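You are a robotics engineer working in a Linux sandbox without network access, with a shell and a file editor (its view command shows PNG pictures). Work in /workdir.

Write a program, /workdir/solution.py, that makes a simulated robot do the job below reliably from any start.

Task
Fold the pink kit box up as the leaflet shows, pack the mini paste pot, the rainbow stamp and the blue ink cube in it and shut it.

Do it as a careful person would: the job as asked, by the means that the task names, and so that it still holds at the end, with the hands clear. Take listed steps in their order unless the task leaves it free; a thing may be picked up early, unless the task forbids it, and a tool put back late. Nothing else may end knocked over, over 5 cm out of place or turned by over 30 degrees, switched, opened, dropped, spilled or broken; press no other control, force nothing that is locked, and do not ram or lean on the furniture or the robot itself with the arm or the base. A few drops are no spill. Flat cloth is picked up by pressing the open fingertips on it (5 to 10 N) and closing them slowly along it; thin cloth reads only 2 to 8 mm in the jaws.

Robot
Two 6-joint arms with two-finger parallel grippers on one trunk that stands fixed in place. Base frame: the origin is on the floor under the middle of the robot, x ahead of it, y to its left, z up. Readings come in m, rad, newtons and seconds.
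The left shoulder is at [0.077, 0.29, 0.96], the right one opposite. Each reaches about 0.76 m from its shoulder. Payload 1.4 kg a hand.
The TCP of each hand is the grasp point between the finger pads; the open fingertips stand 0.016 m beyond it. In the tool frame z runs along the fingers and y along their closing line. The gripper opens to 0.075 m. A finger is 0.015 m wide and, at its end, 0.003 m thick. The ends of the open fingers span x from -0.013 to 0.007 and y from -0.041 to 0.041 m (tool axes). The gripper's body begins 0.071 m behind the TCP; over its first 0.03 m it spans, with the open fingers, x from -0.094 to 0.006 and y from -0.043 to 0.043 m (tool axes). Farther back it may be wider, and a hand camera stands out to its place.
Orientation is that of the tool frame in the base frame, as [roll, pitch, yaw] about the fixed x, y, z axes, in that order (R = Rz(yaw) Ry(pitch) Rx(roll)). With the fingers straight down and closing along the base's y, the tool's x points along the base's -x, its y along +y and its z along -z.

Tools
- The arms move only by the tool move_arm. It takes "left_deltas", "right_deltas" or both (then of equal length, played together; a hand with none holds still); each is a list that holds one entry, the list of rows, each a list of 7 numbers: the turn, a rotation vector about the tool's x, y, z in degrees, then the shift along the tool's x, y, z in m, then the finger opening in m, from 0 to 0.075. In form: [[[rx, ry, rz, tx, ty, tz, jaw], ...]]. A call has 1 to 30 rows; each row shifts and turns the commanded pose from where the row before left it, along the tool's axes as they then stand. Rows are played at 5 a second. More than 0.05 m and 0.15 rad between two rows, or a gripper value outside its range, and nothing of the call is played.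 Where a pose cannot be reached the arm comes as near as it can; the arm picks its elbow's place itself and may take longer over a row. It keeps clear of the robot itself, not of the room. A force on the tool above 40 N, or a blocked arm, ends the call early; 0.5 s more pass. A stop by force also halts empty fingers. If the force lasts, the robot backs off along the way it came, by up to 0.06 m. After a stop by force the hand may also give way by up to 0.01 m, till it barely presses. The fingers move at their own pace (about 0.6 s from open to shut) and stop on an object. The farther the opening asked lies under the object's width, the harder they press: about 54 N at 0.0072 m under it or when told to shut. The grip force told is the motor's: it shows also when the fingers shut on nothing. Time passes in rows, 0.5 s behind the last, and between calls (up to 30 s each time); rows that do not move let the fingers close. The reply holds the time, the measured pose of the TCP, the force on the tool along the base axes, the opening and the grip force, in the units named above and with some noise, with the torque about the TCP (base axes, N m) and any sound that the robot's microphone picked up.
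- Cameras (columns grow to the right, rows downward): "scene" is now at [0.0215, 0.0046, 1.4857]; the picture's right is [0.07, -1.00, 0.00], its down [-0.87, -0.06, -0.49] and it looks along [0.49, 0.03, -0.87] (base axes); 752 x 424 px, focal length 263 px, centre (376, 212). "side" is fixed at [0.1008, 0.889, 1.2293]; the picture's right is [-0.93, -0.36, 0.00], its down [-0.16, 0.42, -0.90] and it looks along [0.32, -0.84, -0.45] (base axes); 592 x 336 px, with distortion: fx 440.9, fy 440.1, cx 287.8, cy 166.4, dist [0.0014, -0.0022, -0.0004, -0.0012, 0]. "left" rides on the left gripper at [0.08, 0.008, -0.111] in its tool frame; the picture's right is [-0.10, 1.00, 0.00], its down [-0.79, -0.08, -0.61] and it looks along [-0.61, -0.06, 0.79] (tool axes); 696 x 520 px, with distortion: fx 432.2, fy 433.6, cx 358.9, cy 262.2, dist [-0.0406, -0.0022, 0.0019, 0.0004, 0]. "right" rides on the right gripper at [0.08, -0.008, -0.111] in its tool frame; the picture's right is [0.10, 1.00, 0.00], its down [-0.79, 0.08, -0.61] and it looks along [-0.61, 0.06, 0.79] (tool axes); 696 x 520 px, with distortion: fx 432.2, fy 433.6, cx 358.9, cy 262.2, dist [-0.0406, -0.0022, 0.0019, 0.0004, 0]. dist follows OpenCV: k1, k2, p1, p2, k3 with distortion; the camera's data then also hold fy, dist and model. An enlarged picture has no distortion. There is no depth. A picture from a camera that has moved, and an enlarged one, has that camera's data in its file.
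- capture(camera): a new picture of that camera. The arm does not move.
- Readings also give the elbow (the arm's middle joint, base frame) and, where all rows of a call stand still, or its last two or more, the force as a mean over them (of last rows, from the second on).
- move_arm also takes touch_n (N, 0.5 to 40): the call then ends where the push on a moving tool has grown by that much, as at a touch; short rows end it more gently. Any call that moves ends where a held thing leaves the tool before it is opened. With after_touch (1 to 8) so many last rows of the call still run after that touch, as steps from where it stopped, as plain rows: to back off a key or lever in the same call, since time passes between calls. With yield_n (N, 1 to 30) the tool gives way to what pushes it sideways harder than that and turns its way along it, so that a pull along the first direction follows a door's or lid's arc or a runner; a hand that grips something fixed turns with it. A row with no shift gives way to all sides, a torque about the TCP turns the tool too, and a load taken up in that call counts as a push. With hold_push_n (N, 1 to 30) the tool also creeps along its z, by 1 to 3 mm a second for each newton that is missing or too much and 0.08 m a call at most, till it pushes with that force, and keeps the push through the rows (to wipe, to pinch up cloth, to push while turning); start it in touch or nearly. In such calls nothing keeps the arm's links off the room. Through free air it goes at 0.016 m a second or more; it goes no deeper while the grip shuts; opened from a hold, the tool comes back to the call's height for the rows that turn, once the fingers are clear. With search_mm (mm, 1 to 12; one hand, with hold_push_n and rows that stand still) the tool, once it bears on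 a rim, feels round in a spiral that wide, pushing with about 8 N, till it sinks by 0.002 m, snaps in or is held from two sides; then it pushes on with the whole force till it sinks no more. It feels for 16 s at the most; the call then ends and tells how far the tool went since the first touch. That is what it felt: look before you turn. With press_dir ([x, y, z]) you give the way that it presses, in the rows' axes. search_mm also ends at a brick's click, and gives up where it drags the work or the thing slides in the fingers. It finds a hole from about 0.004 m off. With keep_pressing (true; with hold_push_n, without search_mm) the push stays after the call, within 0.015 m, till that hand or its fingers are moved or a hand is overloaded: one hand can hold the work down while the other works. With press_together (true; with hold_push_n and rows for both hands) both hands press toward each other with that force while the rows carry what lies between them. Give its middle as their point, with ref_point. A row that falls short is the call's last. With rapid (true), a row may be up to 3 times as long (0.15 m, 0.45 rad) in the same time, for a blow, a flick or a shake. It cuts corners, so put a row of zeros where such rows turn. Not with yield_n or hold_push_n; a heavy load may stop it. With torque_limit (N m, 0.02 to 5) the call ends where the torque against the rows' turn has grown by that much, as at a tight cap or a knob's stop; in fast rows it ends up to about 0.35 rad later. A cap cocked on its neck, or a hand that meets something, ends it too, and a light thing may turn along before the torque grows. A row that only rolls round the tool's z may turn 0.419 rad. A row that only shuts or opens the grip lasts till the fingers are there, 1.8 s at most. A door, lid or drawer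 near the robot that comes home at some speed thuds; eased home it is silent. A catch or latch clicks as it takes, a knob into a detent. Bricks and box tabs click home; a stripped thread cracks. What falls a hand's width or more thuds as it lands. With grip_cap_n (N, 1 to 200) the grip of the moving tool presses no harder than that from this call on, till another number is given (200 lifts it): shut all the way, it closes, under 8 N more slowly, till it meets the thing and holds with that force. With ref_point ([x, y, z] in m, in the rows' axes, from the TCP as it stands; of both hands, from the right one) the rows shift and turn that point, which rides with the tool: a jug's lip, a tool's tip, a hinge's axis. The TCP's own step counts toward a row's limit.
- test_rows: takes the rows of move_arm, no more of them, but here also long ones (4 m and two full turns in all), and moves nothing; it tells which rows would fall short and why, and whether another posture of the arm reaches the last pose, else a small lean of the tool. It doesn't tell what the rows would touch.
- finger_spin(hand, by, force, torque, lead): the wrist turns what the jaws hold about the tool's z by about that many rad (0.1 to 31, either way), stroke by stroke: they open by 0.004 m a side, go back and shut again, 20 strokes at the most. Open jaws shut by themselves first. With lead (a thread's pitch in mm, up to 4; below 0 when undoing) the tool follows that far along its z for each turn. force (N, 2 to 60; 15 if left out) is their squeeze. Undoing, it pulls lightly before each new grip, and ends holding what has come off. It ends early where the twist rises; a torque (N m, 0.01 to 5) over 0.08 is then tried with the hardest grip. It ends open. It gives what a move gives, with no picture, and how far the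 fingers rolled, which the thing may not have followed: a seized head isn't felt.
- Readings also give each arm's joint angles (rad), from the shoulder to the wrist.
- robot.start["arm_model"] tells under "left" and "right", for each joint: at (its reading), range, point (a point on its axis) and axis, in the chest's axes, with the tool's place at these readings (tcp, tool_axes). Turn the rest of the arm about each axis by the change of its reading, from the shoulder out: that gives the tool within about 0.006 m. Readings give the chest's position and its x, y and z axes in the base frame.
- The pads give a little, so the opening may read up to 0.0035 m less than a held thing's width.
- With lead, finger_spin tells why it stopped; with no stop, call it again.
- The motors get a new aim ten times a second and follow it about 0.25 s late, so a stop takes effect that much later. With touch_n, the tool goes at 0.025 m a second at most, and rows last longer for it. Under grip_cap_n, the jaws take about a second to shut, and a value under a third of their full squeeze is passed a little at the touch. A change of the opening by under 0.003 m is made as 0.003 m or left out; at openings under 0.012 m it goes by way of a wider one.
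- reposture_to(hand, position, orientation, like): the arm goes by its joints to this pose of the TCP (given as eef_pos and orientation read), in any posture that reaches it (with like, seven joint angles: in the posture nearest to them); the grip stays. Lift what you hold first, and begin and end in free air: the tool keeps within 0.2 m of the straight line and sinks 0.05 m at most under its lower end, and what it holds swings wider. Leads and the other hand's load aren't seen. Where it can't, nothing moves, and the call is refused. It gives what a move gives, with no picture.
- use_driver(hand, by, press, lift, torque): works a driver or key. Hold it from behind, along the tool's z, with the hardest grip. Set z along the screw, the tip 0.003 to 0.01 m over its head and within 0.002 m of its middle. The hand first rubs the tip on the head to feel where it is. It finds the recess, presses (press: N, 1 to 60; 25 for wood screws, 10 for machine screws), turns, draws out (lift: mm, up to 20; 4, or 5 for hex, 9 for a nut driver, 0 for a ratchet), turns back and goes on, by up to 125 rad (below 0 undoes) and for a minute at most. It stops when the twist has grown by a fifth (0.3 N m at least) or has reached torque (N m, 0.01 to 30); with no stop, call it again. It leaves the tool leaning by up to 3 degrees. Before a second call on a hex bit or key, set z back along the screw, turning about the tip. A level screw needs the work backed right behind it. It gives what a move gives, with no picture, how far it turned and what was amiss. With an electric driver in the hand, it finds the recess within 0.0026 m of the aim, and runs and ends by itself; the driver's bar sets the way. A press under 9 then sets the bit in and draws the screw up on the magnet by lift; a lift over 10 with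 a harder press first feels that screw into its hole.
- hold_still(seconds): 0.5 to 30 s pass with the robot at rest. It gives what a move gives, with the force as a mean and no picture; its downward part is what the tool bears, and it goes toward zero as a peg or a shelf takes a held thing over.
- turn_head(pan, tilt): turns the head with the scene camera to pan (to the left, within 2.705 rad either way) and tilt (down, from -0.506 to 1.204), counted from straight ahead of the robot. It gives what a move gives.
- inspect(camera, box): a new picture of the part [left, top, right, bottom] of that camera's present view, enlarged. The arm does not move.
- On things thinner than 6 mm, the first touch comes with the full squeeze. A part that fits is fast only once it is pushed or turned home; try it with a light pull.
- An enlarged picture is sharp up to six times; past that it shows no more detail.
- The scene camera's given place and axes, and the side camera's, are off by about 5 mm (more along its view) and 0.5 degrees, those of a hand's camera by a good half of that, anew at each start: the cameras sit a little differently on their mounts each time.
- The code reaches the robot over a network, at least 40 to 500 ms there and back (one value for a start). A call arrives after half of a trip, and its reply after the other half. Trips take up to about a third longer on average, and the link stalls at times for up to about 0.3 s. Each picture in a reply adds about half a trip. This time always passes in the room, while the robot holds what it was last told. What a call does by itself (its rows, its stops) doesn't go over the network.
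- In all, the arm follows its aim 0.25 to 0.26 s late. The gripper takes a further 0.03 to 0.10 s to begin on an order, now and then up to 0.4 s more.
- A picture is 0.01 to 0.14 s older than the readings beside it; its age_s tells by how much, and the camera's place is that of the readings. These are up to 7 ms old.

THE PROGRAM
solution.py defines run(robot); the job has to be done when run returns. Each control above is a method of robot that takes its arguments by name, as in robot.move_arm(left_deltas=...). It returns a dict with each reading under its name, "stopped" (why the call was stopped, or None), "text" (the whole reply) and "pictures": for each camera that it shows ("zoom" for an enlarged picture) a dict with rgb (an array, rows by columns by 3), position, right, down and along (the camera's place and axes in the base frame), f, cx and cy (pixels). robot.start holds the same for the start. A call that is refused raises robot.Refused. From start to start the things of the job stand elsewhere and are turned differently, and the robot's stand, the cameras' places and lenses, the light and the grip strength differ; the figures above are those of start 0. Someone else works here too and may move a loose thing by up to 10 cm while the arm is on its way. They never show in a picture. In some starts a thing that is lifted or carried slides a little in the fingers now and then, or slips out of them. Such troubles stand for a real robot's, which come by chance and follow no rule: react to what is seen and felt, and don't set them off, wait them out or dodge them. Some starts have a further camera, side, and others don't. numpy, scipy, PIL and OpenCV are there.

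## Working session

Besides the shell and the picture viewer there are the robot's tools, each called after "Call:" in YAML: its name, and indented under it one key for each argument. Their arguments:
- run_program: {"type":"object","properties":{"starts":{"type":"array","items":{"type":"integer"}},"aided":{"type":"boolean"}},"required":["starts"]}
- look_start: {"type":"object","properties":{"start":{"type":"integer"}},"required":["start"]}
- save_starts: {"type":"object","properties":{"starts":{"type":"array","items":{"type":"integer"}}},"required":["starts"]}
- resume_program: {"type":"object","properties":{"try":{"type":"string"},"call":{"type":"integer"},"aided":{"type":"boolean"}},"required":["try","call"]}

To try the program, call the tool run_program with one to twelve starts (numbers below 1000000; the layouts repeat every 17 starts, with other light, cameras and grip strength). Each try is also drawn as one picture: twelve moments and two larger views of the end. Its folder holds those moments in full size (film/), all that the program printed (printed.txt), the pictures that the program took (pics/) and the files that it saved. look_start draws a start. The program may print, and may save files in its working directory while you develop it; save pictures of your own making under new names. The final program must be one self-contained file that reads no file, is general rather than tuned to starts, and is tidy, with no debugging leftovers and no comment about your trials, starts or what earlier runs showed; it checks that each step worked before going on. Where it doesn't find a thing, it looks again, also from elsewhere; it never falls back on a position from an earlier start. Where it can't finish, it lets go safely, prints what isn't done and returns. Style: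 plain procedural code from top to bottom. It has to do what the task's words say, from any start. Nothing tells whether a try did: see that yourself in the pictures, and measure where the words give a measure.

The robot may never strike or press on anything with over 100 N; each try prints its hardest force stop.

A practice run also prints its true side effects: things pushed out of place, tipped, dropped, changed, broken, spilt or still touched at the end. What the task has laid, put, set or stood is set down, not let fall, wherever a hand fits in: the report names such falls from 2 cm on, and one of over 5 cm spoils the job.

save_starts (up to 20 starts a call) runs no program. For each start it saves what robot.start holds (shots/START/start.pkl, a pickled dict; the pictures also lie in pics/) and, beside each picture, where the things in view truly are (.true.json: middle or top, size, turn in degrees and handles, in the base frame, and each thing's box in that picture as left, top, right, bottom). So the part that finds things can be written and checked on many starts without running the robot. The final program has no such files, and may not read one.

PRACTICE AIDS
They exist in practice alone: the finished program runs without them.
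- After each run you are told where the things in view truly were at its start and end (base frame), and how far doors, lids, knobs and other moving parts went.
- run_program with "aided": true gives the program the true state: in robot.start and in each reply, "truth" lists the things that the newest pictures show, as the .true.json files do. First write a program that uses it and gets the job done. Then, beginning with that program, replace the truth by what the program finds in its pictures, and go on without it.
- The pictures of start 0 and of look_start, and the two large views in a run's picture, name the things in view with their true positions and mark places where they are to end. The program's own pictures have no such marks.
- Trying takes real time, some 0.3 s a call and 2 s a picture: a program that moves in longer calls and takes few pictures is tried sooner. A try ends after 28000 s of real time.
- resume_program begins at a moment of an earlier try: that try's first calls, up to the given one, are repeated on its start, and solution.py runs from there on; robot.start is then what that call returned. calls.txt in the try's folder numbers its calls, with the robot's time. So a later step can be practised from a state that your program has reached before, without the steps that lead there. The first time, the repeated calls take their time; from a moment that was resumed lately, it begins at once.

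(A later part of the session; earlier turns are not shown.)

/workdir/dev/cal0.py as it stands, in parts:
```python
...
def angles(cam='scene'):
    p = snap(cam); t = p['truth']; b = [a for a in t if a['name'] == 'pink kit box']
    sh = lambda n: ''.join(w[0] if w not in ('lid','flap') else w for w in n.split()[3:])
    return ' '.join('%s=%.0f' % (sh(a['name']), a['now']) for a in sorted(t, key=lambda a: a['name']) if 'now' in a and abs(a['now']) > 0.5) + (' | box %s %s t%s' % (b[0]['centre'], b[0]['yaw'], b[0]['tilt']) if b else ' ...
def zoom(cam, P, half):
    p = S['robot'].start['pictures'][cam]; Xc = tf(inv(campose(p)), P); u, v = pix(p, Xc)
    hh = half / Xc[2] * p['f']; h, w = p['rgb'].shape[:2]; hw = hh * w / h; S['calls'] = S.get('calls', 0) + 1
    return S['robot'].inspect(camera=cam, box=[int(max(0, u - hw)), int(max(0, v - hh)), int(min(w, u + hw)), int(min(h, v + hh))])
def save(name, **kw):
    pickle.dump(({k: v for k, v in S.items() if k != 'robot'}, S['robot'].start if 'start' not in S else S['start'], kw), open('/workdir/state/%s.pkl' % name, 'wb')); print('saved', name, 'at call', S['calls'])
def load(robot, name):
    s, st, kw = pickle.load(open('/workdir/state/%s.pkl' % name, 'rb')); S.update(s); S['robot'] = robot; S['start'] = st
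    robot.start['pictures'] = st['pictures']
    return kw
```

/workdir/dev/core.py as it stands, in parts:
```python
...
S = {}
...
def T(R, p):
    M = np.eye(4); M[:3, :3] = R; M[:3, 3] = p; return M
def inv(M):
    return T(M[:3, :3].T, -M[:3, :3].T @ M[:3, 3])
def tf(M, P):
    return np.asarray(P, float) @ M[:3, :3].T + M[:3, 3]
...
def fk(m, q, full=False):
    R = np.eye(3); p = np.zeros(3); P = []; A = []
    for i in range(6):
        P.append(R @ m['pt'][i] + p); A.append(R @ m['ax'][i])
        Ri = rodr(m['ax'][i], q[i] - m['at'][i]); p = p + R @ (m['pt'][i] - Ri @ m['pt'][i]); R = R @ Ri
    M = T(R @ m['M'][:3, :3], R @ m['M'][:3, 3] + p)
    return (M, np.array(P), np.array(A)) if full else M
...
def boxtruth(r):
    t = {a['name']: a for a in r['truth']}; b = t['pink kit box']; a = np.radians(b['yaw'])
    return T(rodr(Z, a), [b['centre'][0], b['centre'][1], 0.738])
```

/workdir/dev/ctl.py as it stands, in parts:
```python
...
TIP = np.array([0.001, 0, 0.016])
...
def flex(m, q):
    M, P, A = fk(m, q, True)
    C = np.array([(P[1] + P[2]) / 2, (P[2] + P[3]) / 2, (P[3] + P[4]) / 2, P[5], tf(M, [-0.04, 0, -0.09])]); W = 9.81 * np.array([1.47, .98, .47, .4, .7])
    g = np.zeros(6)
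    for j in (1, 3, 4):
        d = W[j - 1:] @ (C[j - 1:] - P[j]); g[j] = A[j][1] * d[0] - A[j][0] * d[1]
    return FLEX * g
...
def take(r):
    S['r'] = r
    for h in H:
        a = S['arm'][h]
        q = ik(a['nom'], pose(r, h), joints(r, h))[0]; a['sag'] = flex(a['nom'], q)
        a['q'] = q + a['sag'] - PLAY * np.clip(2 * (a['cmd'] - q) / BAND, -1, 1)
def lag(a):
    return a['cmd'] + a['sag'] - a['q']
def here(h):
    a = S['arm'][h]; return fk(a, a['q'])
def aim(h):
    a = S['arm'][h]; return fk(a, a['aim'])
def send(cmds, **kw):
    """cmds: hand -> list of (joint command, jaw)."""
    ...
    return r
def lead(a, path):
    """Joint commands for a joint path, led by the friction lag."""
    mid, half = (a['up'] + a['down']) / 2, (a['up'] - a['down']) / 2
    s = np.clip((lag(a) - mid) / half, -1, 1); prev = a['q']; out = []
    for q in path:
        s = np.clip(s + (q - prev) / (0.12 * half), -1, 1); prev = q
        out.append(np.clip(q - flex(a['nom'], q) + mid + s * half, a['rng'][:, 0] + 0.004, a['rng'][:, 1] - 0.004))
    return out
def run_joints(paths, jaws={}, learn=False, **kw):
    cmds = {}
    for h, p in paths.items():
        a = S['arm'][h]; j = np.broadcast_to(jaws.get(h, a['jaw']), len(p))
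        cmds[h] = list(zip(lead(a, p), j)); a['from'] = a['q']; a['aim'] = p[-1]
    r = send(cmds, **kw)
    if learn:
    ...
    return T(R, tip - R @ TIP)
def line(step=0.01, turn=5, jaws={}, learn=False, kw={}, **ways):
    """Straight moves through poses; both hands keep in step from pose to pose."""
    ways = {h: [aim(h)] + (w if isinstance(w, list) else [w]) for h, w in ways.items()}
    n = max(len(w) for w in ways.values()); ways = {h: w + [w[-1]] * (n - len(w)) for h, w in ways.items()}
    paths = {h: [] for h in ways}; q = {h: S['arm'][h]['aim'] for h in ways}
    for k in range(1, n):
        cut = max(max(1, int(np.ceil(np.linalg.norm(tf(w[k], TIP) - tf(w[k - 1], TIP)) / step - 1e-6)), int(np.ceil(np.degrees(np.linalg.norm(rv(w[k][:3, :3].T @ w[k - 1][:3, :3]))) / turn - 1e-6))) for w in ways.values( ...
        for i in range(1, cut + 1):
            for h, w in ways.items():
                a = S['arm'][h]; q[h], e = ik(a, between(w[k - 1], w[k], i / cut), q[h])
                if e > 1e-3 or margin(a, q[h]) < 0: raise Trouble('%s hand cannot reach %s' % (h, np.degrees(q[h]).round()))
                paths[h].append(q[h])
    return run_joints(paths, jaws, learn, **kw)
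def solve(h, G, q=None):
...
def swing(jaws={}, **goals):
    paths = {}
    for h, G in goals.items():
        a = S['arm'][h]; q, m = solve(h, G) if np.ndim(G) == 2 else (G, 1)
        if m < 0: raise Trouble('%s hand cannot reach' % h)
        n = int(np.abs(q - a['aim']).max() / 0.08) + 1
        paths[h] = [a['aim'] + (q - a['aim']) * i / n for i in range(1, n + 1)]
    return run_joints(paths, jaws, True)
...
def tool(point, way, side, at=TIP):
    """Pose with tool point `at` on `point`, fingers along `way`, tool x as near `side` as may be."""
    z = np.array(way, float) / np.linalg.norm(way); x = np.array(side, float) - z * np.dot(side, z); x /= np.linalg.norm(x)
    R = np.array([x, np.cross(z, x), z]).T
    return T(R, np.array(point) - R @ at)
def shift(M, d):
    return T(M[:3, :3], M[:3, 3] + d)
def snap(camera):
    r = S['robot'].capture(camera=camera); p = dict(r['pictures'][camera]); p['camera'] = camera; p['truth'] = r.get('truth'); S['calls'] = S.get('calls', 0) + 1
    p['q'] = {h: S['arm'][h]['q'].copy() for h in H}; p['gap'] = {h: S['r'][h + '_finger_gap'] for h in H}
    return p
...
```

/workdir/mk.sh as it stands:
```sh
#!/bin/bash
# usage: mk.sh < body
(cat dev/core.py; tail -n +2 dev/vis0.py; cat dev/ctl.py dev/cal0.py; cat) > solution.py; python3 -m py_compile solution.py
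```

Call:
run_program:
  starts: [15]
  aided: true

```text
start 15: the program ran to its end; ended at 111 s after 44 calls; force stops 0; side effects: none; picture: runs/012_start15/film.png
truly, at the start (base frame, m): pink kit box middle [0.423, 0.161, 0.739], turned -2.0 degrees; mini paste pot middle [0.526, -0.204, 0.752], turned -79.0 degrees; pink kit box inside top [0.423, 0.162, 0.74], turned -2.0 degrees; rainbow stamp middle [0.582, -0.141, 0.747], turned 49.0 degrees; blue ink cube middle [0.287, -0.193, 0.748], turned -24.0 degrees; pink kit box left side middle [0.316, 0.166, 0.739], turned to -0.0 degrees (shut 90.0, open 0.0); black project board middle [0.428, 0.172, 0.734], turned -92.0 degrees; pink kit box left front ear middle [0.311, 0.054, 0.739], turned to -0.0 degrees (shut 90.0, open 0.0); pink kit box left back ear middle [0.321, 0.275, 0.739], turned to 0.0 degrees (shut 90.0, open 0.0); pink kit box front wall middle [0.418, 0.05, 0.739], turned to -0.0 degrees (shut 90.0, open 0.0); pink kit box back wall middle [0.427, 0.272, 0.739], turned to -0.0 degrees (shut 90.0, open 0.0); pink kit box wall top middle [0.417, 0.022, 0.739], turned to -0.0 degrees (shut 90.0, open 0.0); pink kit box right side middle [0.53, 0.156, 0.739], turned to -0.0 degrees (shut 90.0, open 0.0); pink kit box inner wall middle [0.415, -0.006, 0.739], turned to -0.0 degrees (shut 90.0, open 0.0); pink kit box right front ear middle [0.525, 0.045, 0.739], turned to -0.0 degrees (shut 90.0, open 0.0); pink kit box right back ear middle [0.534, 0.266, 0.739], turned to 0.0 degrees (shut 90.0, open 0.0)
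truly, at the end (base frame, m): pink kit box middle [0.419, 0.161, 0.739], turned -3.0 degrees; mini paste pot middle [0.526, -0.204, 0.752], turned -79.0 degrees; pink kit box inside top [0.419, 0.163, 0.74], turned -3.0 degrees; rainbow stamp middle [0.582, -0.141, 0.747], turned 49.0 degrees; blue ink cube middle [0.287, -0.193, 0.748], turned -24.0 degrees; pink kit box left front ear middle [0.306, 0.056, 0.739], turned to 0.0 degrees (shut 90.0, open 0.0); pink kit box front wall middle [0.413, 0.051, 0.739], turned to 0.0 degrees (shut 90.0, open 0.0); pink kit box left side middle [0.312, 0.167, 0.739], turned to 0.0 degrees (shut 90.0, open 0.0); pink kit box wall top middle [0.411, 0.023, 0.739], turned to -0.0 degrees (shut 90.0, open 0.0); black project board middle [0.428, 0.172, 0.734], turned -92.0 degrees; pink kit box inner wall middle [0.41, -0.005, 0.739], turned to -0.0 degrees (shut 90.0, open 0.0); pink kit box right front ear middle [0.519, 0.044, 0.739], turned to 0.0 degrees (shut 90.0, open 0.0); pink kit box right side middle [0.526, 0.156, 0.739], turned to 0.0 degrees (shut 90.0, open 0.0); pink kit box left back ear middle [0.318, 0.277, 0.739], turned to 0.0 degrees (shut 90.0, open 0.0); pink kit box back wall middle [0.425, 0.272, 0.739], turned to 0.0 degrees (shut 90.0, open 0.0); pink kit box right back ear middle [0.531, 0.266, 0.739], turned to 0.0 degrees (shut 90.0, open 0.0)
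truly, parts that move: pink kit box left side turns from 90 (shut) to 0 (open) degrees: -0 at the start, -0 to -0 on the way, 0 at the end; pink kit box left front ear turns from 90 (shut) to 0 (open) degrees: -0 at the start, -0 to -0 on the way, 0 at the end; pink kit box left back ear turns from 90 (shut) to 0 (open) degrees: 0 at the start, 0 to 0 on the way, 0 at the end; pink kit box front wall turns from 90 (shut) to 0 (open) degrees: -0 at the start, -0 to -0 on the way, 0 at the end; pink kit box back wall turns from 90 (shut) to 0 (open) degrees: -0 at the start, -0 to -0 on the way, 0 at the end; pink kit box wall top turns from 90 (shut) to 0 (open) degrees: -0 at the start, -0 to -0 on the way, -0 at the end; pink kit box right side turns from 90 (shut) to 0 (open) degrees: -0 at the start, -0 to -0 on the way, 0 at the end; pink kit box inner wall turns from 90 (shut) to 0 (open) degrees: -0 at the start, -0 to -0 on the way, -0 at the end
cal 8 0.64 [-0.6 -0.1  0.8  1.4 -1.3 -0.6  0.1 -1. ] [ 8.9 -0.3 -4.6]
cal 16 2.42 [ 0.3  0.   0.5 -2.2 -0.7  3.9 -0.2 -0.7] [-3.3 -5.4  0. ]
saved s15cal at call 37
 [  0.1 -49.4  11.9]  | box [0.423, 0.161, 0.739] -2.0 t0
 [-18.  -41.6  15.4]  | box [0.421, 0.162, 0.739] -3.0 t0
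 [-55.9 -56.   28.8]  | box [0.419, 0.161, 0.739] -3.0 t0
saved s15slid at call 44
```

```bash
cd /workdir && ./mk.sh <<'E'
def rep(B, h, at=TIP, tag=''):
    print(tag, (tf(inv(B) @ here(h), at) * 1e3).round(1), np.round(S['r'][h+'_force'],0), angles())
def run(robot):
    B = load(robot, 's15cal')['B']; R = B[:3, :3]
    for way, side, jaw, dz in (([0,0,-1], -X, 0.0, 0.008), ([0,0,-1], -X, 0.06, 0.012), ([0.5,0,-1], -X, 0.0, 0.012), ([0,0,-1], -X, 0.0, 0.025)):
        Gh = tool(tf(B, [0, 0.04, 0]), way, side); print(way, jaw, dz)
        swing(left=shift(Gh, [0, 0, .04]), jaws={'left': jaw})
        line(left=shift(Gh, [0, 0, -dz]), step=0.005); rep(B, 'left')
        line(left=shift(Gh, [-0.035, 0, -dz]), step=0.005); rep(B, 'left')
        line(left=shift(Gh, [-0.035, 0, .03]), step=0.01)
E
```

```text
(no output)
```

Call:
resume_program:
  try: "012_start15"
  call: 37
  aided: true

```text
start 15: the program ran to its end; ended at 137 s after 24 calls; force stops 0; side effects: none; picture: runs/013_start15/film.png
truly, at the start (base frame, m): pink kit box middle [0.423, 0.161, 0.739], turned -2.0 degrees; mini paste pot middle [0.526, -0.204, 0.752], turned -79.0 degrees; pink kit box inside top [0.423, 0.162, 0.74], turned -2.0 degrees; rainbow stamp middle [0.582, -0.141, 0.747], turned 49.0 degrees; blue ink cube middle [0.287, -0.193, 0.748], turned -24.0 degrees; pink kit box left side middle [0.316, 0.166, 0.739], turned to -0.0 degrees (shut 90.0, open 0.0); black project board middle [0.428, 0.172, 0.734], turned -92.0 degrees; pink kit box left front ear middle [0.311, 0.054, 0.739], turned to -0.0 degrees (shut 90.0, open 0.0); pink kit box left back ear middle [0.321, 0.275, 0.739], turned to 0.0 degrees (shut 90.0, open 0.0); pink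 kit box front wall middle [0.418, 0.05, 0.739], turned to -0.0 degrees (shut 90.0, open 0.0); pink kit box back wall middle [0.427, 0.272, 0.739], turned to -0.0 degrees (shut 90.0, open 0.0); pink kit box wall top middle [0.417, 0.022, 0.739], turned to -0.0 degrees (shut 90.0, open 0.0); pink kit box right side middle [0.53, 0.156, 0.739], turned to -0.0 degrees (shut 90.0, open 0.0); pink kit box inner wall middle [0.415, -0.006, 0.739], turned to -0.0 degrees (shut 90.0, open 0.0); pink kit box right front ear middle [0.525, 0.045, 0.739], turned to -0.0 degrees (shut 90.0, open 0.0); pink kit box right back ear middle [0.534, 0.266, 0.739], turned to 0.0 degrees (shut 90.0, open 0.0)
truly, at the end (base frame, m): pink kit box middle [0.421, 0.16, 0.739], turned -3.0 degrees; mini paste pot middle [0.526, -0.204, 0.752], turned -79.0 degrees; pink kit box inside top [0.421, 0.162, 0.74], turned -3.0 degrees; rainbow stamp middle [0.582, -0.141, 0.747], turned 49.0 degrees; blue ink cube middle [0.287, -0.193, 0.748], turned -24.0 degrees; black project board middle [0.428, 0.172, 0.734], turned -92.0 degrees; pink kit box back wall middle [0.426, 0.271, 0.739], turned to 0.0 degrees (shut 90.0, open 0.0); pink kit box left side middle [0.314, 0.165, 0.739], turned to 0.0 degrees (shut 90.0, open 0.0); pink kit box left back ear middle [0.319, 0.275, 0.739], turned to 0.0 degrees (shut 90.0, open 0.0); pink kit box right side middle [0.528, 0.156, 0.739], turned to 0.0 degrees (shut 90.0, open 0.0); pink kit box right back ear middle [0.532, 0.266, 0.739], turned to 0.0 degrees (shut 90.0, open 0.0); pink kit box front wall middle [0.416, 0.05, 0.739], turned to 0.0 degrees (shut 90.0, open 0.0); pink kit box left front ear middle [0.309, 0.054, 0.739], turned to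 -0.0 degrees (shut 90.0, open 0.0); pink kit box lid middle [0.43, 0.378, 0.739], turned to -0.0 degrees (shut 90.0, open 0.0); pink kit box wall top middle [0.415, 0.021, 0.739], turned to 0.0 degrees (shut 90.0, open 0.0); pink kit box left lid wing middle [0.333, 0.386, 0.739], turned to 0.0 degrees (shut 90.0, open 0.0)
truly, parts that move: pink kit box left side turns from 90 (shut) to 0 (open) degrees: -0 at the start, -0 to -0 on the way, 0 at the end; pink kit box left front ear turns from 90 (shut) to 0 (open) degrees: -0 at the start, -0 to -0 on the way, -0 at the end; pink kit box left back ear turns from 90 (shut) to 0 (open) degrees: 0 at the start, 0 to 0 on the way, 0 at the end; pink kit box front wall turns from 90 (shut) to 0 (open) degrees: -0 at the start, -0 to -0 on the way, 0 at the end; pink kit box back wall turns from 90 (shut) to 0 (open) degrees: -0 at the start, -0 to -0 on the way, 0 at the end; pink kit box wall top turns from 90 (shut) to 0 (open) degrees: -0 at the start, -0 to -0 on the way, 0 at the end; pink kit box right side turns from 90 (shut) to 0 (open) degrees: -0 at the start, -0 to -0 on the way, 0 at the end; pink kit box inner wall turns from 90 (shut) to 0 (open) degrees: -0 at the start, -0 to -0 on the way, -0 at the end
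[0, 0, -1] 0.0 0.008
 [-2.3 41.5 -1. ] [ 2. -0.  9.]  | box [0.423, 0.161, 0.739] -2.0 t0
 [-7.9 38.3  0.5] [ 5. -1.  1.]  | box [0.422, 0.161, 0.739] -2.0 t0
[0, 0, -1] 0.06 0.012
 [-3.4 40.2 -0.9] [-2.  1.  9.]  | box [0.422, 0.161, 0.739] -2.0 t0
 [-4.6 39.5  0.3] [6. 1. 6.]  | box [0.422, 0.161, 0.739] -2.0 t0
[0.5, 0, -1] 0.0 0.012
 [-2.8 41.6  0.7] [-6.  1. 18.]  | box [0.422, 0.161, 0.739] -2.0 t0
 [-8.6 38.6  3.1] [ 4. -0.  0.]  | box [0.421, 0.16, 0.739] -3.0 t0
[0, 0, -1] 0.0 0.025
 [-2.3 41.  -1.8] [-3.  2. 15.]  | box [0.421, 0.16, 0.739] -3.0 t0
 [-3.3 40.  -0.6] [ 4.  2. 12.]  | box [0.421, 0.16, 0.739] -3.0 t0
```

```bash
cd /workdir && python3 - <<'E'
s=open('dev/ctl.py').read()
s=s.replace("""        a['q'] = q + a['sag']""","""        S['log'].append((h, a['cmd'].copy(), q, np.r_[r[h + '_force'], r[h + '_moment']], r['time_s']))
        a['q'] = q + a['sag']""")
open('dev/ctl.py','w').write(s)
E
./mk.sh <<'E'
def rep(B, h, at=TIP, tag=''):
    print(tag, (tf(inv(B) @ here(h), at) * 1e3).round(1), np.round(S['r'][h+'_force'],0), angles())
def run(robot):
    B = load(robot, 's15cal')['B']; R = B[:3, :3]; h = 'left'; a = S['arm'][h]; S['log'] = []
    rng = np.random.default_rng(1)
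    Gh = tool(tf(B, [0.13, 0.2, -0.001]), [0.2, -0.1, -1], -X)
    Gh = tool(tf(B, [0.0, 0.04, 0]), [0.2, -0.1, -1], -X)
    swing(left=shift(Gh, [0, 0, .04]), jaws={'left': 0.05})
    line(left=shift(Gh, [0, 0, -0.02]), step=0.005)
    q0 = a['cmd'].copy()
    for k in range(24):
        d = np.radians(rng.uniform(-1, 1, 6) * [1.0, 1.5, 1.5, 3, 3, 5])
        send({h: [(q0 + d, 0.05)] * 4})
    line(left=shift(Gh, [0, 0, 0.03]), step=0.005); rep(B, h)
    pickle.dump((S['log'], a['nom']), open('log.pkl', 'wb'))
E
```

```text
(no output)
```

Call:
resume_program:
  try: "012_start15"
  call: 37
  aided: true

```text
start 15: the program ran to its end; ended at 143 s after 28 calls; force stops 0; side effects: none; picture: runs/014_start15/film.png
truly, at the start (base frame, m): pink kit box middle [0.423, 0.161, 0.739], turned -2.0 degrees; mini paste pot middle [0.526, -0.204, 0.752], turned -79.0 degrees; pink kit box inside top [0.423, 0.162, 0.74], turned -2.0 degrees; rainbow stamp middle [0.582, -0.141, 0.747], turned 49.0 degrees; blue ink cube middle [0.287, -0.193, 0.748], turned -24.0 degrees; pink kit box left side middle [0.316, 0.166, 0.739], turned to -0.0 degrees (shut 90.0, open 0.0); black project board middle [0.428, 0.172, 0.734], turned -92.0 degrees; pink kit box left front ear middle [0.311, 0.054, 0.739], turned to -0.0 degrees (shut 90.0, open 0.0); pink kit box left back ear middle [0.321, 0.275, 0.739], turned to 0.0 degrees (shut 90.0, open 0.0); pink kit box front wall middle [0.418, 0.05, 0.739], turned to -0.0 degrees (shut 90.0, open 0.0); pink kit box back wall middle [0.427, 0.272, 0.739], turned to -0.0 degrees (shut 90.0, open 0.0); pink kit box wall top middle [0.417, 0.022, 0.739], turned to -0.0 degrees (shut 90.0, open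 0.0); pink kit box right side middle [0.53, 0.156, 0.739], turned to -0.0 degrees (shut 90.0, open 0.0); pink kit box inner wall middle [0.415, -0.006, 0.739], turned to -0.0 degrees (shut 90.0, open 0.0); pink kit box right front ear middle [0.525, 0.045, 0.739], turned to -0.0 degrees (shut 90.0, open 0.0); pink kit box right back ear middle [0.534, 0.266, 0.739], turned to 0.0 degrees (shut 90.0, open 0.0)
truly, at the end (base frame, m): pink kit box middle [0.424, 0.161, 0.739], turned -3.0 degrees; mini paste pot middle [0.526, -0.204, 0.752], turned -79.0 degrees; pink kit box inside top [0.424, 0.162, 0.74], turned -3.0 degrees; rainbow stamp middle [0.582, -0.141, 0.747], turned 49.0 degrees; blue ink cube middle [0.287, -0.193, 0.748], turned -24.0 degrees; black project board middle [0.428, 0.172, 0.734], turned -92.0 degrees; pink kit box back wall middle [0.429, 0.271, 0.739], turned to 0.1 degrees (shut 90.0, open 0.0); pink kit box left side middle [0.317, 0.166, 0.739], turned to 0.1 degrees (shut 90.0, open 0.0); pink kit box right side middle [0.531, 0.155, 0.739], turned to 0.0 degrees (shut 90.0, open 0.0); pink kit box left back ear middle [0.323, 0.276, 0.739], turned to 0.1 degrees (shut 90.0, open 0.0); pink kit box right back ear middle [0.536, 0.265, 0.739], turned to 0.1 degrees (shut 90.0, open 0.0); pink kit box front wall middle [0.418, 0.05, 0.739], turned to 0.0 degrees (shut 90.0, open 0.0); pink kit box lid middle [0.435, 0.378, 0.739], turned to -0.1 degrees (shut 90.0, open 0.0); pink kit box wall top middle [0.417, 0.022, 0.739], turned to -0.0 degrees (shut 90.0, open 0.0); pink kit box left front ear middle [0.312, 0.054, 0.739], turned to -0.0 degrees (shut 90.0, open 0.0); pink kit box right front ear middle [0.525, 0.044, 0.739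], turned to -0.0 degrees (shut 90.0, open 0.0)
truly, parts that move: pink kit box left side turns from 90 (shut) to 0 (open) degrees: -0 at the start, -0 to 0.1 on the way, 0.1 at the end; pink kit box left front ear turns from 90 (shut) to 0 (open) degrees: -0 at the start, -0 to -0 on the way, -0 at the end; pink kit box left back ear turns from 90 (shut) to 0 (open) degrees: 0 at the start, 0 to 0.1 on the way, 0.1 at the end; pink kit box front wall turns from 90 (shut) to 0 (open) degrees: -0 at the start, -0 to -0 on the way, 0 at the end; pink kit box back wall turns from 90 (shut) to 0 (open) degrees: -0 at the start, -0 to 0.1 on the way, 0.1 at the end; pink kit box wall top turns from 90 (shut) to 0 (open) degrees: -0 at the start, -0 to -0 on the way, -0 at the end; pink kit box right side turns from 90 (shut) to 0 (open) degrees: -0 at the start, -0 to -0 on the way, 0 at the end; pink kit box inner wall turns from 90 (shut) to 0 (open) degrees: -0 at the start, -0 to -0 on the way, -0 at the end
 [ 0.9 40.4 30. ] [ 1.  0. -2.]  | box [0.424, 0.161, 0.739] -3.0 t0
```

```bash
cd /workdir && python3 - <<'E'
import sys; sys.path.insert(0,'dev')
from core import *
log,m=pickle.load(open('runs/014_start15/log.pkl','rb'))
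A=[];Tq=[]
for h,c,q,w,t in log:
    if h!='left': continue
    M,P,Ax=fk(m,q,True); J=np.c_[np.cross(Ax,M[:3,3]-P),Ax].T
    A.append(c-q); Tq.append(-J.T@w)
A=np.array(A);Tq=np.array(Tq)
for j in range(6):
    k,b=np.polyfit(A[:,j],Tq[:,j],1); print(j,'K',k.round(1),'b',b.round(2),'res',(Tq[:,j]-k*A[:,j]-b).std().round(3),'range deg',np.degrees([A[:,j].min(),A[:,j].max()]))
E
```

```text
0 K 51.3 b 0.09 res 0.332 range deg [-1.072   0.7839]
1 K 68.7 b 0.64 res 0.672 range deg [-0.9988  5.2227]
2 K 59.1 b 0.26 res 0.469 range deg [-0.4701  2.393 ]
3 K 11.9 b 0.21 res 0.292 range deg [-8.2224  0.403 ]
4 K 9.0 b -0.03 res 0.126 range deg [-2.8114  2.0987]
5 K 5.4 b 0.01 res 0.041 range deg [-1.6421  1.1573]
```

```bash
cd /workdir && python3 - <<'E'
s=open('dev/ctl.py').read()
s=s.replace("""def lead(a, path):
    \"\"\"Joint commands for a joint path, led by the friction lag.\"\"\"
    mid, half = (a['up'] + a['down']) / 2, (a['up'] - a['down']) / 2
    s = np.clip((lag(a) - mid) / half, -1, 1); prev = a['q']; out = []
    for q in path:
        s = np.clip(s + (q - prev) / (0.12 * half), -1, 1); prev = q
        out.append(np.clip(q - flex(a['nom'], q) + mid + s * half, a['rng'][:, 0] + 0.004, a['rng'][:, 1] - 0.004))
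    return out
def run_joints(paths, jaws={}, learn=False, **kw):
    cmds = {}
    for h, p in paths.items():
        a = S['arm'][h]; j = np.broadcast_to(jaws.get(h, a['jaw']), len(p))
        cmds[h] = list(zip(lead(a, p), j)); a['from'] = a['q']; a['aim'] = p[-1]
""","""STIFF = np.array([75, 75, 75, 11, 10, 8.])
def jac(a, q, at=TIP):
    M, P, A = fk(a, q, True); return np.cross(A, tf(M, at) - P).T
def lead(a, path, push):
    \"\"\"Joint commands for a joint path, led by the friction lag and by the push to be exerted.\"\"\"
    mid, half = (a['up'] + a['down']) / 2, (a['up'] - a['down']) / 2; old = a.get('push', np.zeros(3))
    s = a.get('s', np.zeros(6)) if old.any() else np.clip((lag(a) - mid) / half, -1, 1); prev = a['aim'] if old.any() else a['q']; out = []
    push = np.array(push, float)
    if push.ndim == 1: push = [old + (push - old) * min(1, (k + 1) / min(3, len(path))) for k in range(len(path))]
    for q, F in zip(path, push):
        s = np.clip(s + (q - prev) / (0.12 * half), -1, 1); prev = q
        out.append(np.clip(q - flex(a['nom'], q) + mid + s * half + F @ jac(a, q) / STIFF, a['rng'][:, 0] + 0.004, a['rng'][:, 1] - 0.004))
    a['push'] = np.array(F); a['s'] = s
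    return out
def run_joints(paths, jaws={}, learn=False, push={}, **kw):
    cmds = {}
    for h, p in paths.items():
        a = S['arm'][h]; j = np.broadcast_to(jaws.get(h, a['jaw']), len(p))
        cmds[h] = list(zip(lead(a, p, push.get(h, [0, 0, 0])), j)); a['from'] = a['q']; a['aim'] = p[-1]
""")
s=s.replace("def line(step=0.01, turn=5, jaws={}, learn=False, kw={}, **ways):","def line(step=0.01, turn=5, jaws={}, learn=False, push={}, kw={}, **ways):").replace("return run_joints(paths, jaws, learn, **kw)","return run_joints(paths, jaws, learn, push, **kw)")
open('dev/ctl.py','w').write(s)
E
./mk.sh <<'E'
def rep(B, h, at=TIP, tag=''):
    print(tag, (tf(inv(B) @ here(h), at) * 1e3).round(1), np.degrees(S['arm'][h]['q']-S['arm'][h]['aim']).round(1), angles())
def run(robot):
    B = load(robot, 's15cal')['B']; R = B[:3, :3]; h = 'left'
    Gh = tool(tf(B, [0, 0.04, 0]), -Z, -X)
    swing(left=shift(Gh, [0, 0, .04]), jaws={'left': 0.06})
    line(left=Gh, step=0.005)
    line(left=Gh, push={h: [0, 0, -6]}); rep(B, h)
    for k, f in enumerate((1, 2, 3, 4, 5)):
        line(left=shift(Gh, [-0.01 * (k + 1), 0, 0]), step=0.003, push={h: [-f, 0, -6]}); rep(B, h, tag=f)
E
```

```text
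(no output)
```

Call:
resume_program:
  try: "012_start15"
  call: 37
  aided: true

```text
start 15: the program ran to its end; ended at 113 s after 14 calls; force stops 0; side effects: kit box is still touched; picture: runs/015_start15/film.png
truly, at the start (base frame, m): pink kit box middle [0.423, 0.161, 0.739], turned -2.0 degrees; mini paste pot middle [0.526, -0.204, 0.752], turned -79.0 degrees; pink kit box inside top [0.423, 0.162, 0.74], turned -2.0 degrees; rainbow stamp middle [0.582, -0.141, 0.747], turned 49.0 degrees; blue ink cube middle [0.287, -0.193, 0.748], turned -24.0 degrees; pink kit box left side middle [0.316, 0.166, 0.739], turned to -0.0 degrees (shut 90.0, open 0.0); black project board middle [0.428, 0.172, 0.734], turned -92.0 degrees; pink kit box left front ear middle [0.311, 0.054, 0.739], turned to -0.0 degrees (shut 90.0, open 0.0); pink kit box left back ear middle [0.321, 0.275, 0.739], turned to 0.0 degrees (shut 90.0, open 0.0); pink kit box front wall middle [0.418, 0.05, 0.739], turned to -0.0 degrees (shut 90.0, open 0.0); pink kit box back wall middle [0.427, 0.272, 0.739], turned to -0.0 degrees (shut 90.0, open 0.0); pink kit box wall top middle [0.417, 0.022, 0.739], turned to -0.0 degrees (shut 90.0, open 0.0); pink kit box right side middle [0.53, 0.156, 0.739], turned to -0.0 degrees (shut 90.0, open 0.0); pink kit box inner wall middle [0.415, -0.006, 0.739], turned to -0.0 degrees (shut 90.0, open 0.0); pink kit box right front ear middle [0.525, 0.045, 0.739], turned to -0.0 degrees (shut 90.0, open 0.0); pink kit box right back ear middle [0.534, 0.266, 0.739], turned to 0.0 degrees (shut 90.0, open 0.0)
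truly, at the end (base frame, m): pink kit box middle [0.417, 0.161, 0.739], turned -3.0 degrees; mini paste pot middle [0.526, -0.204, 0.752], turned -79.0 degrees; pink kit box inside top [0.417, 0.162, 0.74], turned -3.0 degrees; rainbow stamp middle [0.582, -0.141, 0.747], turned 49.0 degrees; blue ink cube middle [0.287, -0.193, 0.748], turned -24.0 degrees; black project board middle [0.428, 0.172, 0.734], turned -92.0 degrees; pink kit box left side middle [0.31, 0.165, 0.739], turned to 0.0 degrees (shut 90.0, open 0.0); pink kit box back wall middle [0.422, 0.271, 0.739], turned to 0.0 degrees (shut 90.0, open 0.0); pink kit box left back ear middle [0.315, 0.275, 0.739], turned to 0.0 degrees (shut 90.0, open 0.0); pink kit box front wall middle [0.412, 0.05, 0.739], turned to 0.0 degrees (shut 90.0, open 0.0); pink kit box right side middle [0.524, 0.156, 0.739], turned to 0.0 degrees (shut 90.0, open 0.0); pink kit box left front ear middle [0.305, 0.054, 0.739], turned to 0.0 degrees (shut 90.0, open 0.0); pink kit box right back ear middle [0.528, 0.266, 0.739], turned to 0.0 degrees (shut 90.0, open 0.0); pink kit box wall top middle [0.41, 0.022, 0.739], turned to -0.0 degrees (shut 90.0, open 0.0); pink kit box lid middle [0.426, 0.378, 0.739], turned to -0.0 degrees (shut 90.0, open 0.0); pink kit box left lid wing middle [0.329, 0.386, 0.739], turned to 0.0 degrees (shut 90.0, open 0.0)
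truly, parts that move: pink kit box left side turns from 90 (shut) to 0 (open) degrees: -0 at the start, -0 to -0 on the way, 0 at the end; pink kit box left front ear turns from 90 (shut) to 0 (open) degrees: -0 at the start, -0 to -0 on the way, 0 at the end; pink kit box left back ear turns from 90 (shut) to 0 (open) degrees: 0 at the start, 0 to 0 on the way, 0 at the end; pink kit box front wall turns from 90 (shut) to 0 (open) degrees: -0 at the start, -0 to -0 on the way, 0 at the end; pink kit box back wall turns from 90 (shut) to 0 (open) degrees: -0 at the start, -0 to -0 on the way, 0 at the end; pink kit box wall top turns from 90 (shut) to 0 (open) degrees: -0 at the start, -0 to -0 on the way, -0 at the end; pink kit box right side turns from 90 (shut) to 0 (open) degrees: -0 at the start, -0 to -0 on the way, 0 at the end; pink kit box inner wall turns from 90 (shut) to 0 (open) degrees: -0 at the start, -0 to -0 on the way, -0 at the end
 [-2.9 40.7 -1. ] [-0.1  0.6 -0.6  1.1 -0.1 -0. ]  | box [0.423, 0.161, 0.739] -2.0 t0
1 [-3.3 40.5  0. ] [-0.2 -0.3  0.2 -1.5  0.3 -0.3]  | box [0.423, 0.161, 0.739] -2.0 t0
2 [-5.7 40.5  0.1] [-0.3 -0.2 -0.2 -2.6  0.6 -0.4]  | box [0.423, 0.161, 0.739] -2.0 t0
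3 [-19.   38.5   0.3] [-0.1 -0.5  0.3 -2.4  0.6  0.5]  | box [0.421, 0.161, 0.739] -2.0 t0
4 [-37.5  37.5   0. ] [ 0.  -0.1 -0.  -0.5 -0.   0.5]  | box [0.419, 0.161, 0.739] -3.0 t0
5 [-54.2  37.5  -0.3] [ 0.1 -0.2  0.5  0.2 -0.3  0.3]  | box [0.417, 0.161, 0.739] -3.0 t0
```

```bash
cd /workdir && ./mk.sh <<'E'
def rep(B, h, at=TIP, tag=''):
    print(tag, (tf(inv(B) @ here(h), at) * 1e3).round(1), np.degrees(S['arm'][h]['q']-S['arm'][h]['aim']).round(1), angles().split('|')[0])
def run(robot):
    B = load(robot, 's15cal')['B']; R = B[:3, :3]; h = 'left'
    Gh = tool(tf(B, [0.0, -0.06, 0]), R @ [0.2, 0.5, -0.85], R @ [-0.2, -0.5, 0])
    swing(right=shift(Gh, [0, 0, .04]), jaws={'right': 0.0})
    line(right=Gh, step=0.005); line(right=Gh, push={'right': [0, 0, -12]}); rep(B, 'right')
    save('s15hold', B=B)
    g = 0.04
    for lean, N in ((12, 4), (30, 4)):
        l = np.radians(lean); way = R @ [np.sin(l), 0, -np.cos(l)]; print(lean, N)
        G = tool(tf(B, [-0.142, 0.04, 0]), way, R @ Y); at = np.array([0.001, -np.sign(G[:3, 1] @ R[:, 0]) * g / 2, 0.016])
        P = lambda x, z: tool(tf(B, [x, 0.04, z]), way, R @ Y, at=at)
        swing(left=P(-0.142, 0.03), jaws={'left': g})
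        line(left=P(-0.142, 0), step=0.005); line(left=P(-0.142, -0.001), push={h: [0, 0, -3]}); rep(B, h, at)
        line(left=P(-0.1335, -0.001), step=0.002, push={h: R @ [2, 0, -3]}); rep(B, h, at)
        line(left=P(-0.1335, -0.001), push={h: R @ [2 + N, 0, -3]}); rep(B, h, at)
        zoom('side', tf(B, [-0.133, 0.04, 0]), 0.03)
        for z in (0.001, 0.004, 0.008, 0.015):
            line(left=P(-0.081 - np.sqrt(0.0525 ** 2 - z * z), z), step=0.001, push={h: R @ [N, 0, 0.5]}); rep(B, h, at, z)
        line(left=P(-0.145, 0.03))
E
```

```text
(no output)
```

Call:
resume_program:
  try: "012_start15"
  call: 37
  aided: true

```text
start 15: the program ran to its end; ended at 144 s after 40 calls; force stops 0; side effects: kit box is still touched; picture: runs/016_start15/film.png
truly, at the start (base frame, m): pink kit box middle [0.423, 0.161, 0.739], turned -2.0 degrees; mini paste pot middle [0.526, -0.204, 0.752], turned -79.0 degrees; pink kit box inside top [0.423, 0.162, 0.74], turned -2.0 degrees; rainbow stamp middle [0.582, -0.141, 0.747], turned 49.0 degrees; blue ink cube middle [0.287, -0.193, 0.748], turned -24.0 degrees; pink kit box left side middle [0.316, 0.166, 0.739], turned to -0.0 degrees (shut 90.0, open 0.0); black project board middle [0.428, 0.172, 0.734], turned -92.0 degrees; pink kit box left front ear middle [0.311, 0.054, 0.739], turned to -0.0 degrees (shut 90.0, open 0.0); pink kit box left back ear middle [0.321, 0.275, 0.739], turned to 0.0 degrees (shut 90.0, open 0.0); pink kit box front wall middle [0.418, 0.05, 0.739], turned to -0.0 degrees (shut 90.0, open 0.0); pink kit box back wall middle [0.427, 0.272, 0.739], turned to -0.0 degrees (shut 90.0, open 0.0); pink kit box wall top middle [0.417, 0.022, 0.739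], turned to -0.0 degrees (shut 90.0, open 0.0); pink kit box right side middle [0.53, 0.156, 0.739], turned to -0.0 degrees (shut 90.0, open 0.0); pink kit box inner wall middle [0.415, -0.006, 0.739], turned to -0.0 degrees (shut 90.0, open 0.0); pink kit box right front ear middle [0.525, 0.045, 0.739], turned to -0.0 degrees (shut 90.0, open 0.0); pink kit box right back ear middle [0.534, 0.266, 0.739], turned to 0.0 degrees (shut 90.0, open 0.0)
truly, at the end (base frame, m): pink kit box middle [0.423, 0.161, 0.739], turned -2.0 degrees; mini paste pot middle [0.526, -0.204, 0.752], turned -79.0 degrees; pink kit box inside top [0.423, 0.163, 0.74], turned -2.0 degrees; rainbow stamp middle [0.582, -0.141, 0.747], turned 49.0 degrees; blue ink cube middle [0.287, -0.193, 0.748], turned -24.0 degrees; pink kit box front wall middle [0.418, 0.051, 0.739], turned to 0.0 degrees (shut 90.0, open 0.0); pink kit box wall top middle [0.417, 0.022, 0.739], turned to -0.0 degrees (shut 90.0, open 0.0); pink kit box left side middle [0.316, 0.166, 0.739], turned to 0.0 degrees (shut 90.0, open 0.0); black project board middle [0.428, 0.172, 0.734], turned -92.0 degrees; pink kit box left back ear middle [0.321, 0.276, 0.739], turned to 0.0 degrees (shut 90.0, open 0.0); pink kit box inner wall middle [0.416, -0.006, 0.739], turned to -0.0 degrees (shut 90.0, open 0.0); pink kit box left front ear middle [0.312, 0.055, 0.739], turned to 0.0 degrees (shut 90.0, open 0.0); pink kit box right front ear middle [0.525, 0.045, 0.739], turned to 0.0 degrees (shut 90.0, open 0.0); pink kit box right side middle [0.53, 0.157, 0.739], turned to 0.0 degrees (shut 90.0, open 0.0); pink kit box back wall middle [0.428, 0.272, 0.739], turned to 0.0 degrees (shut 90.0, open 0.0); pink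 kit box left lid wing middle [0.334, 0.387, 0.739], turned to 0.0 degrees (shut 90.0, open 0.0)
truly, parts that move: pink kit box left side turns from 90 (shut) to 0 (open) degrees: -0 at the start, -0 to -0 on the way, 0 at the end; pink kit box left front ear turns from 90 (shut) to 0 (open) degrees: -0 at the start, -0 to -0 on the way, 0 at the end; pink kit box left back ear turns from 90 (shut) to 0 (open) degrees: 0 at the start, 0 to 0 on the way, 0 at the end; pink kit box front wall turns from 90 (shut) to 0 (open) degrees: -0 at the start, -0 to -0 on the way, 0 at the end; pink kit box back wall turns from 90 (shut) to 0 (open) degrees: -0 at the start, -0 to -0 on the way, 0 at the end; pink kit box wall top turns from 90 (shut) to 0 (open) degrees: -0 at the start, -0 to -0 on the way, -0 at the end; pink kit box right side turns from 90 (shut) to 0 (open) degrees: -0 at the start, -0 to -0 on the way, 0 at the end; pink kit box inner wall turns from 90 (shut) to 0 (open) degrees: -0 at the start, -0 to -0 on the way, -0 at the end
 [ -0.1 -61.6   1.4] [-0.1 -0.3  0.2  0.3 -0.  -0.2]  
saved s15hold at call 41
12 4
 [-144.4   40.9   -1.9] [-0.   0.2  0.1  0.3 -0.2 -0.1]  
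 [-129.5   36.     0. ] [ 0.2  0.2 -0.8  0.1 -0.2 -0.2]  
 [-105.9   27.6    5.5] [ 0.1  0.1 -1.8 -3.4  1.2 -1.3]  
0.001 [-99.7  26.2  11.9] [-0.3 -0.6 -2.  -3.9  1.3 -1.7]  
0.004 [-99.6  26.8  13.3] [-0.4 -0.3 -1.9 -4.3  1.2 -1.8]  
0.008 [-99.5  26.9  17.3] [-0.4 -0.3 -1.8 -4.4  1.2 -1.8]  
0.015 [-98.6  27.1  25.5] [-0.2 -0.5 -1.8 -4.1  1.4 -1.5]  
30 4
 [-143.3   41.8   -1.3] [-0.1 -0.1  0.3 -0.1  0.1  0.2]  
 [-142.    43.5   -0.9] [ 0.9 -0.8  0.1  2.9  0.2  0. ]  
 [-109.4   21.3    9.2] [ 0.2  0.1 -1.7 -4.1  0.7 -0.7]  
0.001 [-106.6   23.7   14.1] [-0.3 -0.4 -1.8 -3.9  1.  -1.4]  
0.004 [-107.4   24.3   16.2] [-0.3 -0.2 -1.7 -4.   1.  -1.6]  
0.008 [-106.6   26.6   20.4] [-0.7 -0.2 -1.4 -4.3  1.  -1.8]  
0.015 [-105.3   27.1   27.8] [-0.6 -0.3 -1.4 -4.2  1.1 -1.8]
```

```bash
cd /workdir && ./mk.sh <<'E'
def rep(B, h, at=TIP, tag=''):
    print(tag, (tf(inv(B) @ here(h), at) * 1e3).round(1), np.degrees(S['arm'][h]['q']-S['arm'][h]['aim']).round(1), angles())
def run(robot):
    B = load(robot, 's15cal')['B']; R = B[:3, :3]; h = 'left'
    P = lambda x, z: tool(tf(B, [x, 0.05, z]), R @ [0.3, 0, -1], R @ -X)
    swing(left=P(0.148, 0.03), jaws={'left': 0.075})
    line(left=P(0.148, 0), step=0.005); line(left=P(0.148, -0.001), push={h: [0, 0, -4]}); rep(B, h)
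    for x in (0.125, 0.10, 0.08):
        line(left=P(x, -0.001), step=0.003, push={h: R @ [-3, 0, -4]}); rep(B, h)
    snap(h)
    line(left=P(0.085, 0)); line(left=P(0.085, 0.04)); rep(B, h)
    save('s15slid', B=boxtruth(dict(truth=snap('scene')['truth'])))
E
```

```text
(no output)
```

Call:
resume_program:
  try: "012_start15"
  call: 37
  aided: true

```text
start 15: the program ran to its end; ended at 116 s after 15 calls; force stops 0; side effects: none; picture: runs/017_start15/film.png
truly, at the start (base frame, m): pink kit box middle [0.423, 0.161, 0.739], turned -2.0 degrees; mini paste pot middle [0.526, -0.204, 0.752], turned -79.0 degrees; pink kit box inside top [0.423, 0.162, 0.74], turned -2.0 degrees; rainbow stamp middle [0.582, -0.141, 0.747], turned 49.0 degrees; blue ink cube middle [0.287, -0.193, 0.748], turned -24.0 degrees; pink kit box left side middle [0.316, 0.166, 0.739], turned to -0.0 degrees (shut 90.0, open 0.0); black project board middle [0.428, 0.172, 0.734], turned -92.0 degrees; pink kit box left front ear middle [0.311, 0.054, 0.739], turned to -0.0 degrees (shut 90.0, open 0.0); pink kit box left back ear middle [0.321, 0.275, 0.739], turned to 0.0 degrees (shut 90.0, open 0.0); pink kit box front wall middle [0.418, 0.05, 0.739], turned to -0.0 degrees (shut 90.0, open 0.0); pink kit box back wall middle [0.427, 0.272, 0.739], turned to -0.0 degrees (shut 90.0, open 0.0); pink kit box wall top middle [0.417, 0.022, 0.739], turned to -0.0 degrees (shut 90.0, open 0.0); pink kit box right side middle [0.53, 0.156, 0.739], turned to -0.0 degrees (shut 90.0, open 0.0); pink kit box inner wall middle [0.415, -0.006, 0.739], turned to -0.0 degrees (shut 90.0, open 0.0); pink kit box right front ear middle [0.525, 0.045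, 0.739], turned to -0.0 degrees (shut 90.0, open 0.0); pink kit box right back ear middle [0.534, 0.266, 0.739], turned to 0.0 degrees (shut 90.0, open 0.0)
truly, at the end (base frame, m): pink kit box middle [0.371, 0.165, 0.739], turned -2.0 degrees; mini paste pot middle [0.526, -0.204, 0.752], turned -79.0 degrees; pink kit box inside top [0.371, 0.166, 0.74], turned -2.0 degrees; rainbow stamp middle [0.582, -0.141, 0.747], turned 49.0 degrees; blue ink cube middle [0.287, -0.193, 0.748], turned -24.0 degrees; pink kit box right side middle [0.478, 0.161, 0.739], turned to -0.0 degrees (shut 90.0, open 0.0); pink kit box right back ear middle [0.482, 0.271, 0.739], turned to 0.0 degrees (shut 90.0, open 0.0); black project board middle [0.428, 0.172, 0.734], turned -92.0 degrees; pink kit box back wall middle [0.376, 0.276, 0.739], turned to -0.0 degrees (shut 90.0, open 0.0); pink kit box right front ear middle [0.473, 0.049, 0.739], turned to 0.0 degrees (shut 90.0, open 0.0); pink kit box right lid wing middle [0.478, 0.382, 0.739], turned to 0.0 degrees (shut 90.0, open 0.0); pink kit box front wall middle [0.367, 0.054, 0.739], turned to -0.0 degrees (shut 90.0, open 0.0); pink kit box lid middle [0.38, 0.383, 0.739], turned to 0.0 degrees (shut 90.0, open 0.0); pink kit box wall top middle [0.366, 0.026, 0.739], turned to 0.0 degrees (shut 90.0, open 0.0); pink kit box left side middle [0.264, 0.169, 0.739], turned to 0.0 degrees (shut 90.0, open 0.0); pink kit box left back ear middle [0.269, 0.279, 0.739], turned to 0.0 degrees (shut 90.0, open 0.0)
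truly, parts that move: pink kit box left side turns from 90 (shut) to 0 (open) degrees: -0 at the start, -0 to -0 on the way, 0 at the end; pink kit box left front ear turns from 90 (shut) to 0 (open) degrees: -0 at the start, -0 to -0 on the way, -0 at the end; pink kit box left back ear turns from 90 (shut) to 0 (open) degrees: 0 at the start, 0 to 0 on the way, 0 at the end; pink kit box front wall turns from 90 (shut) to 0 (open) degrees: -0 at the start, -0 to -0 on the way, -0 at the end; pink kit box back wall turns from 90 (shut) to 0 (open) degrees: -0 at the start, -0 to -0 on the way, -0 at the end; pink kit box wall top turns from 90 (shut) to 0 (open) degrees: -0 at the start, -0 to -0 on the way, 0 at the end; pink kit box right side turns from 90 (shut) to 0 (open) degrees: -0 at the start, -0 to -0 on the way, -0 at the end; pink kit box inner wall turns from 90 (shut) to 0 (open) degrees: -0 at the start, -0 to -0 on the way, -0 at the end
 [147.1  49.2  -0.7] [ 0.  -0.  -0.   0.2 -0.3 -0.2]  | box [0.423, 0.161, 0.739] -2.0 t0
 [133.6  49.6  -0. ] [ 0.  -0.1  0.3 -2.2  0.4  0.2]  | box [0.419, 0.162, 0.739] -3.0 t0
 [109.2  51.4  -0.1] [-0.2  0.1 -0.  -1.9  0.5  0.3]  | box [0.395, 0.164, 0.739] -3.0 t0
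 [88.6 51.9  0.2] [-0.2 -0.1  0.2 -2.   0.7  0.9]  | box [0.375, 0.164, 0.739] -2.0 t0
 [82.  51.7 39.4] [-0.2  0.1 -0.1  0.8 -0.2 -0. ]  | box [0.371, 0.165, 0.739] -2.0 t0
saved s15slid at call 52
```

```bash
cd /workdir && ./mk.sh <<'E'
def rep(B, h, at=TIP, tag=''):
    print(tag, (tf(inv(B) @ here(h), at) * 1e3).round(1), np.degrees(S['arm'][h]['q']-S['arm'][h]['aim']).round(1), angles())
def run(robot):
    B = load(robot, 's15slid')['B']; R = B[:3, :3]; h = 'right'
    line(left=shift(aim('left'), [0, 0.1, 0.1]))
    P = lambda x, z: tool(tf(B, [x, 0.0, z]), R @ [0, 0.3, -1], R @ -Y)
    swing(right=P(-0.125, 0.03), jaws={h: 0.0})
    line(right=P(-0.125, 0.0), step=0.005); rep(B, h)
    line(right=P(-0.125, -0.004), step=0.005, push={h: [0, 0, -2]}); rep(B, h)
    line(right=P(-0.125, -0.007), step=0.005, push={h: [0, 0, -6]}); rep(B, h)
    zoom('side', tf(B, [0, 0, 0]), 0.2)
    line(right=P(-0.125, 0.03)); rep(B, h)
E
```

```text
(no output)
```

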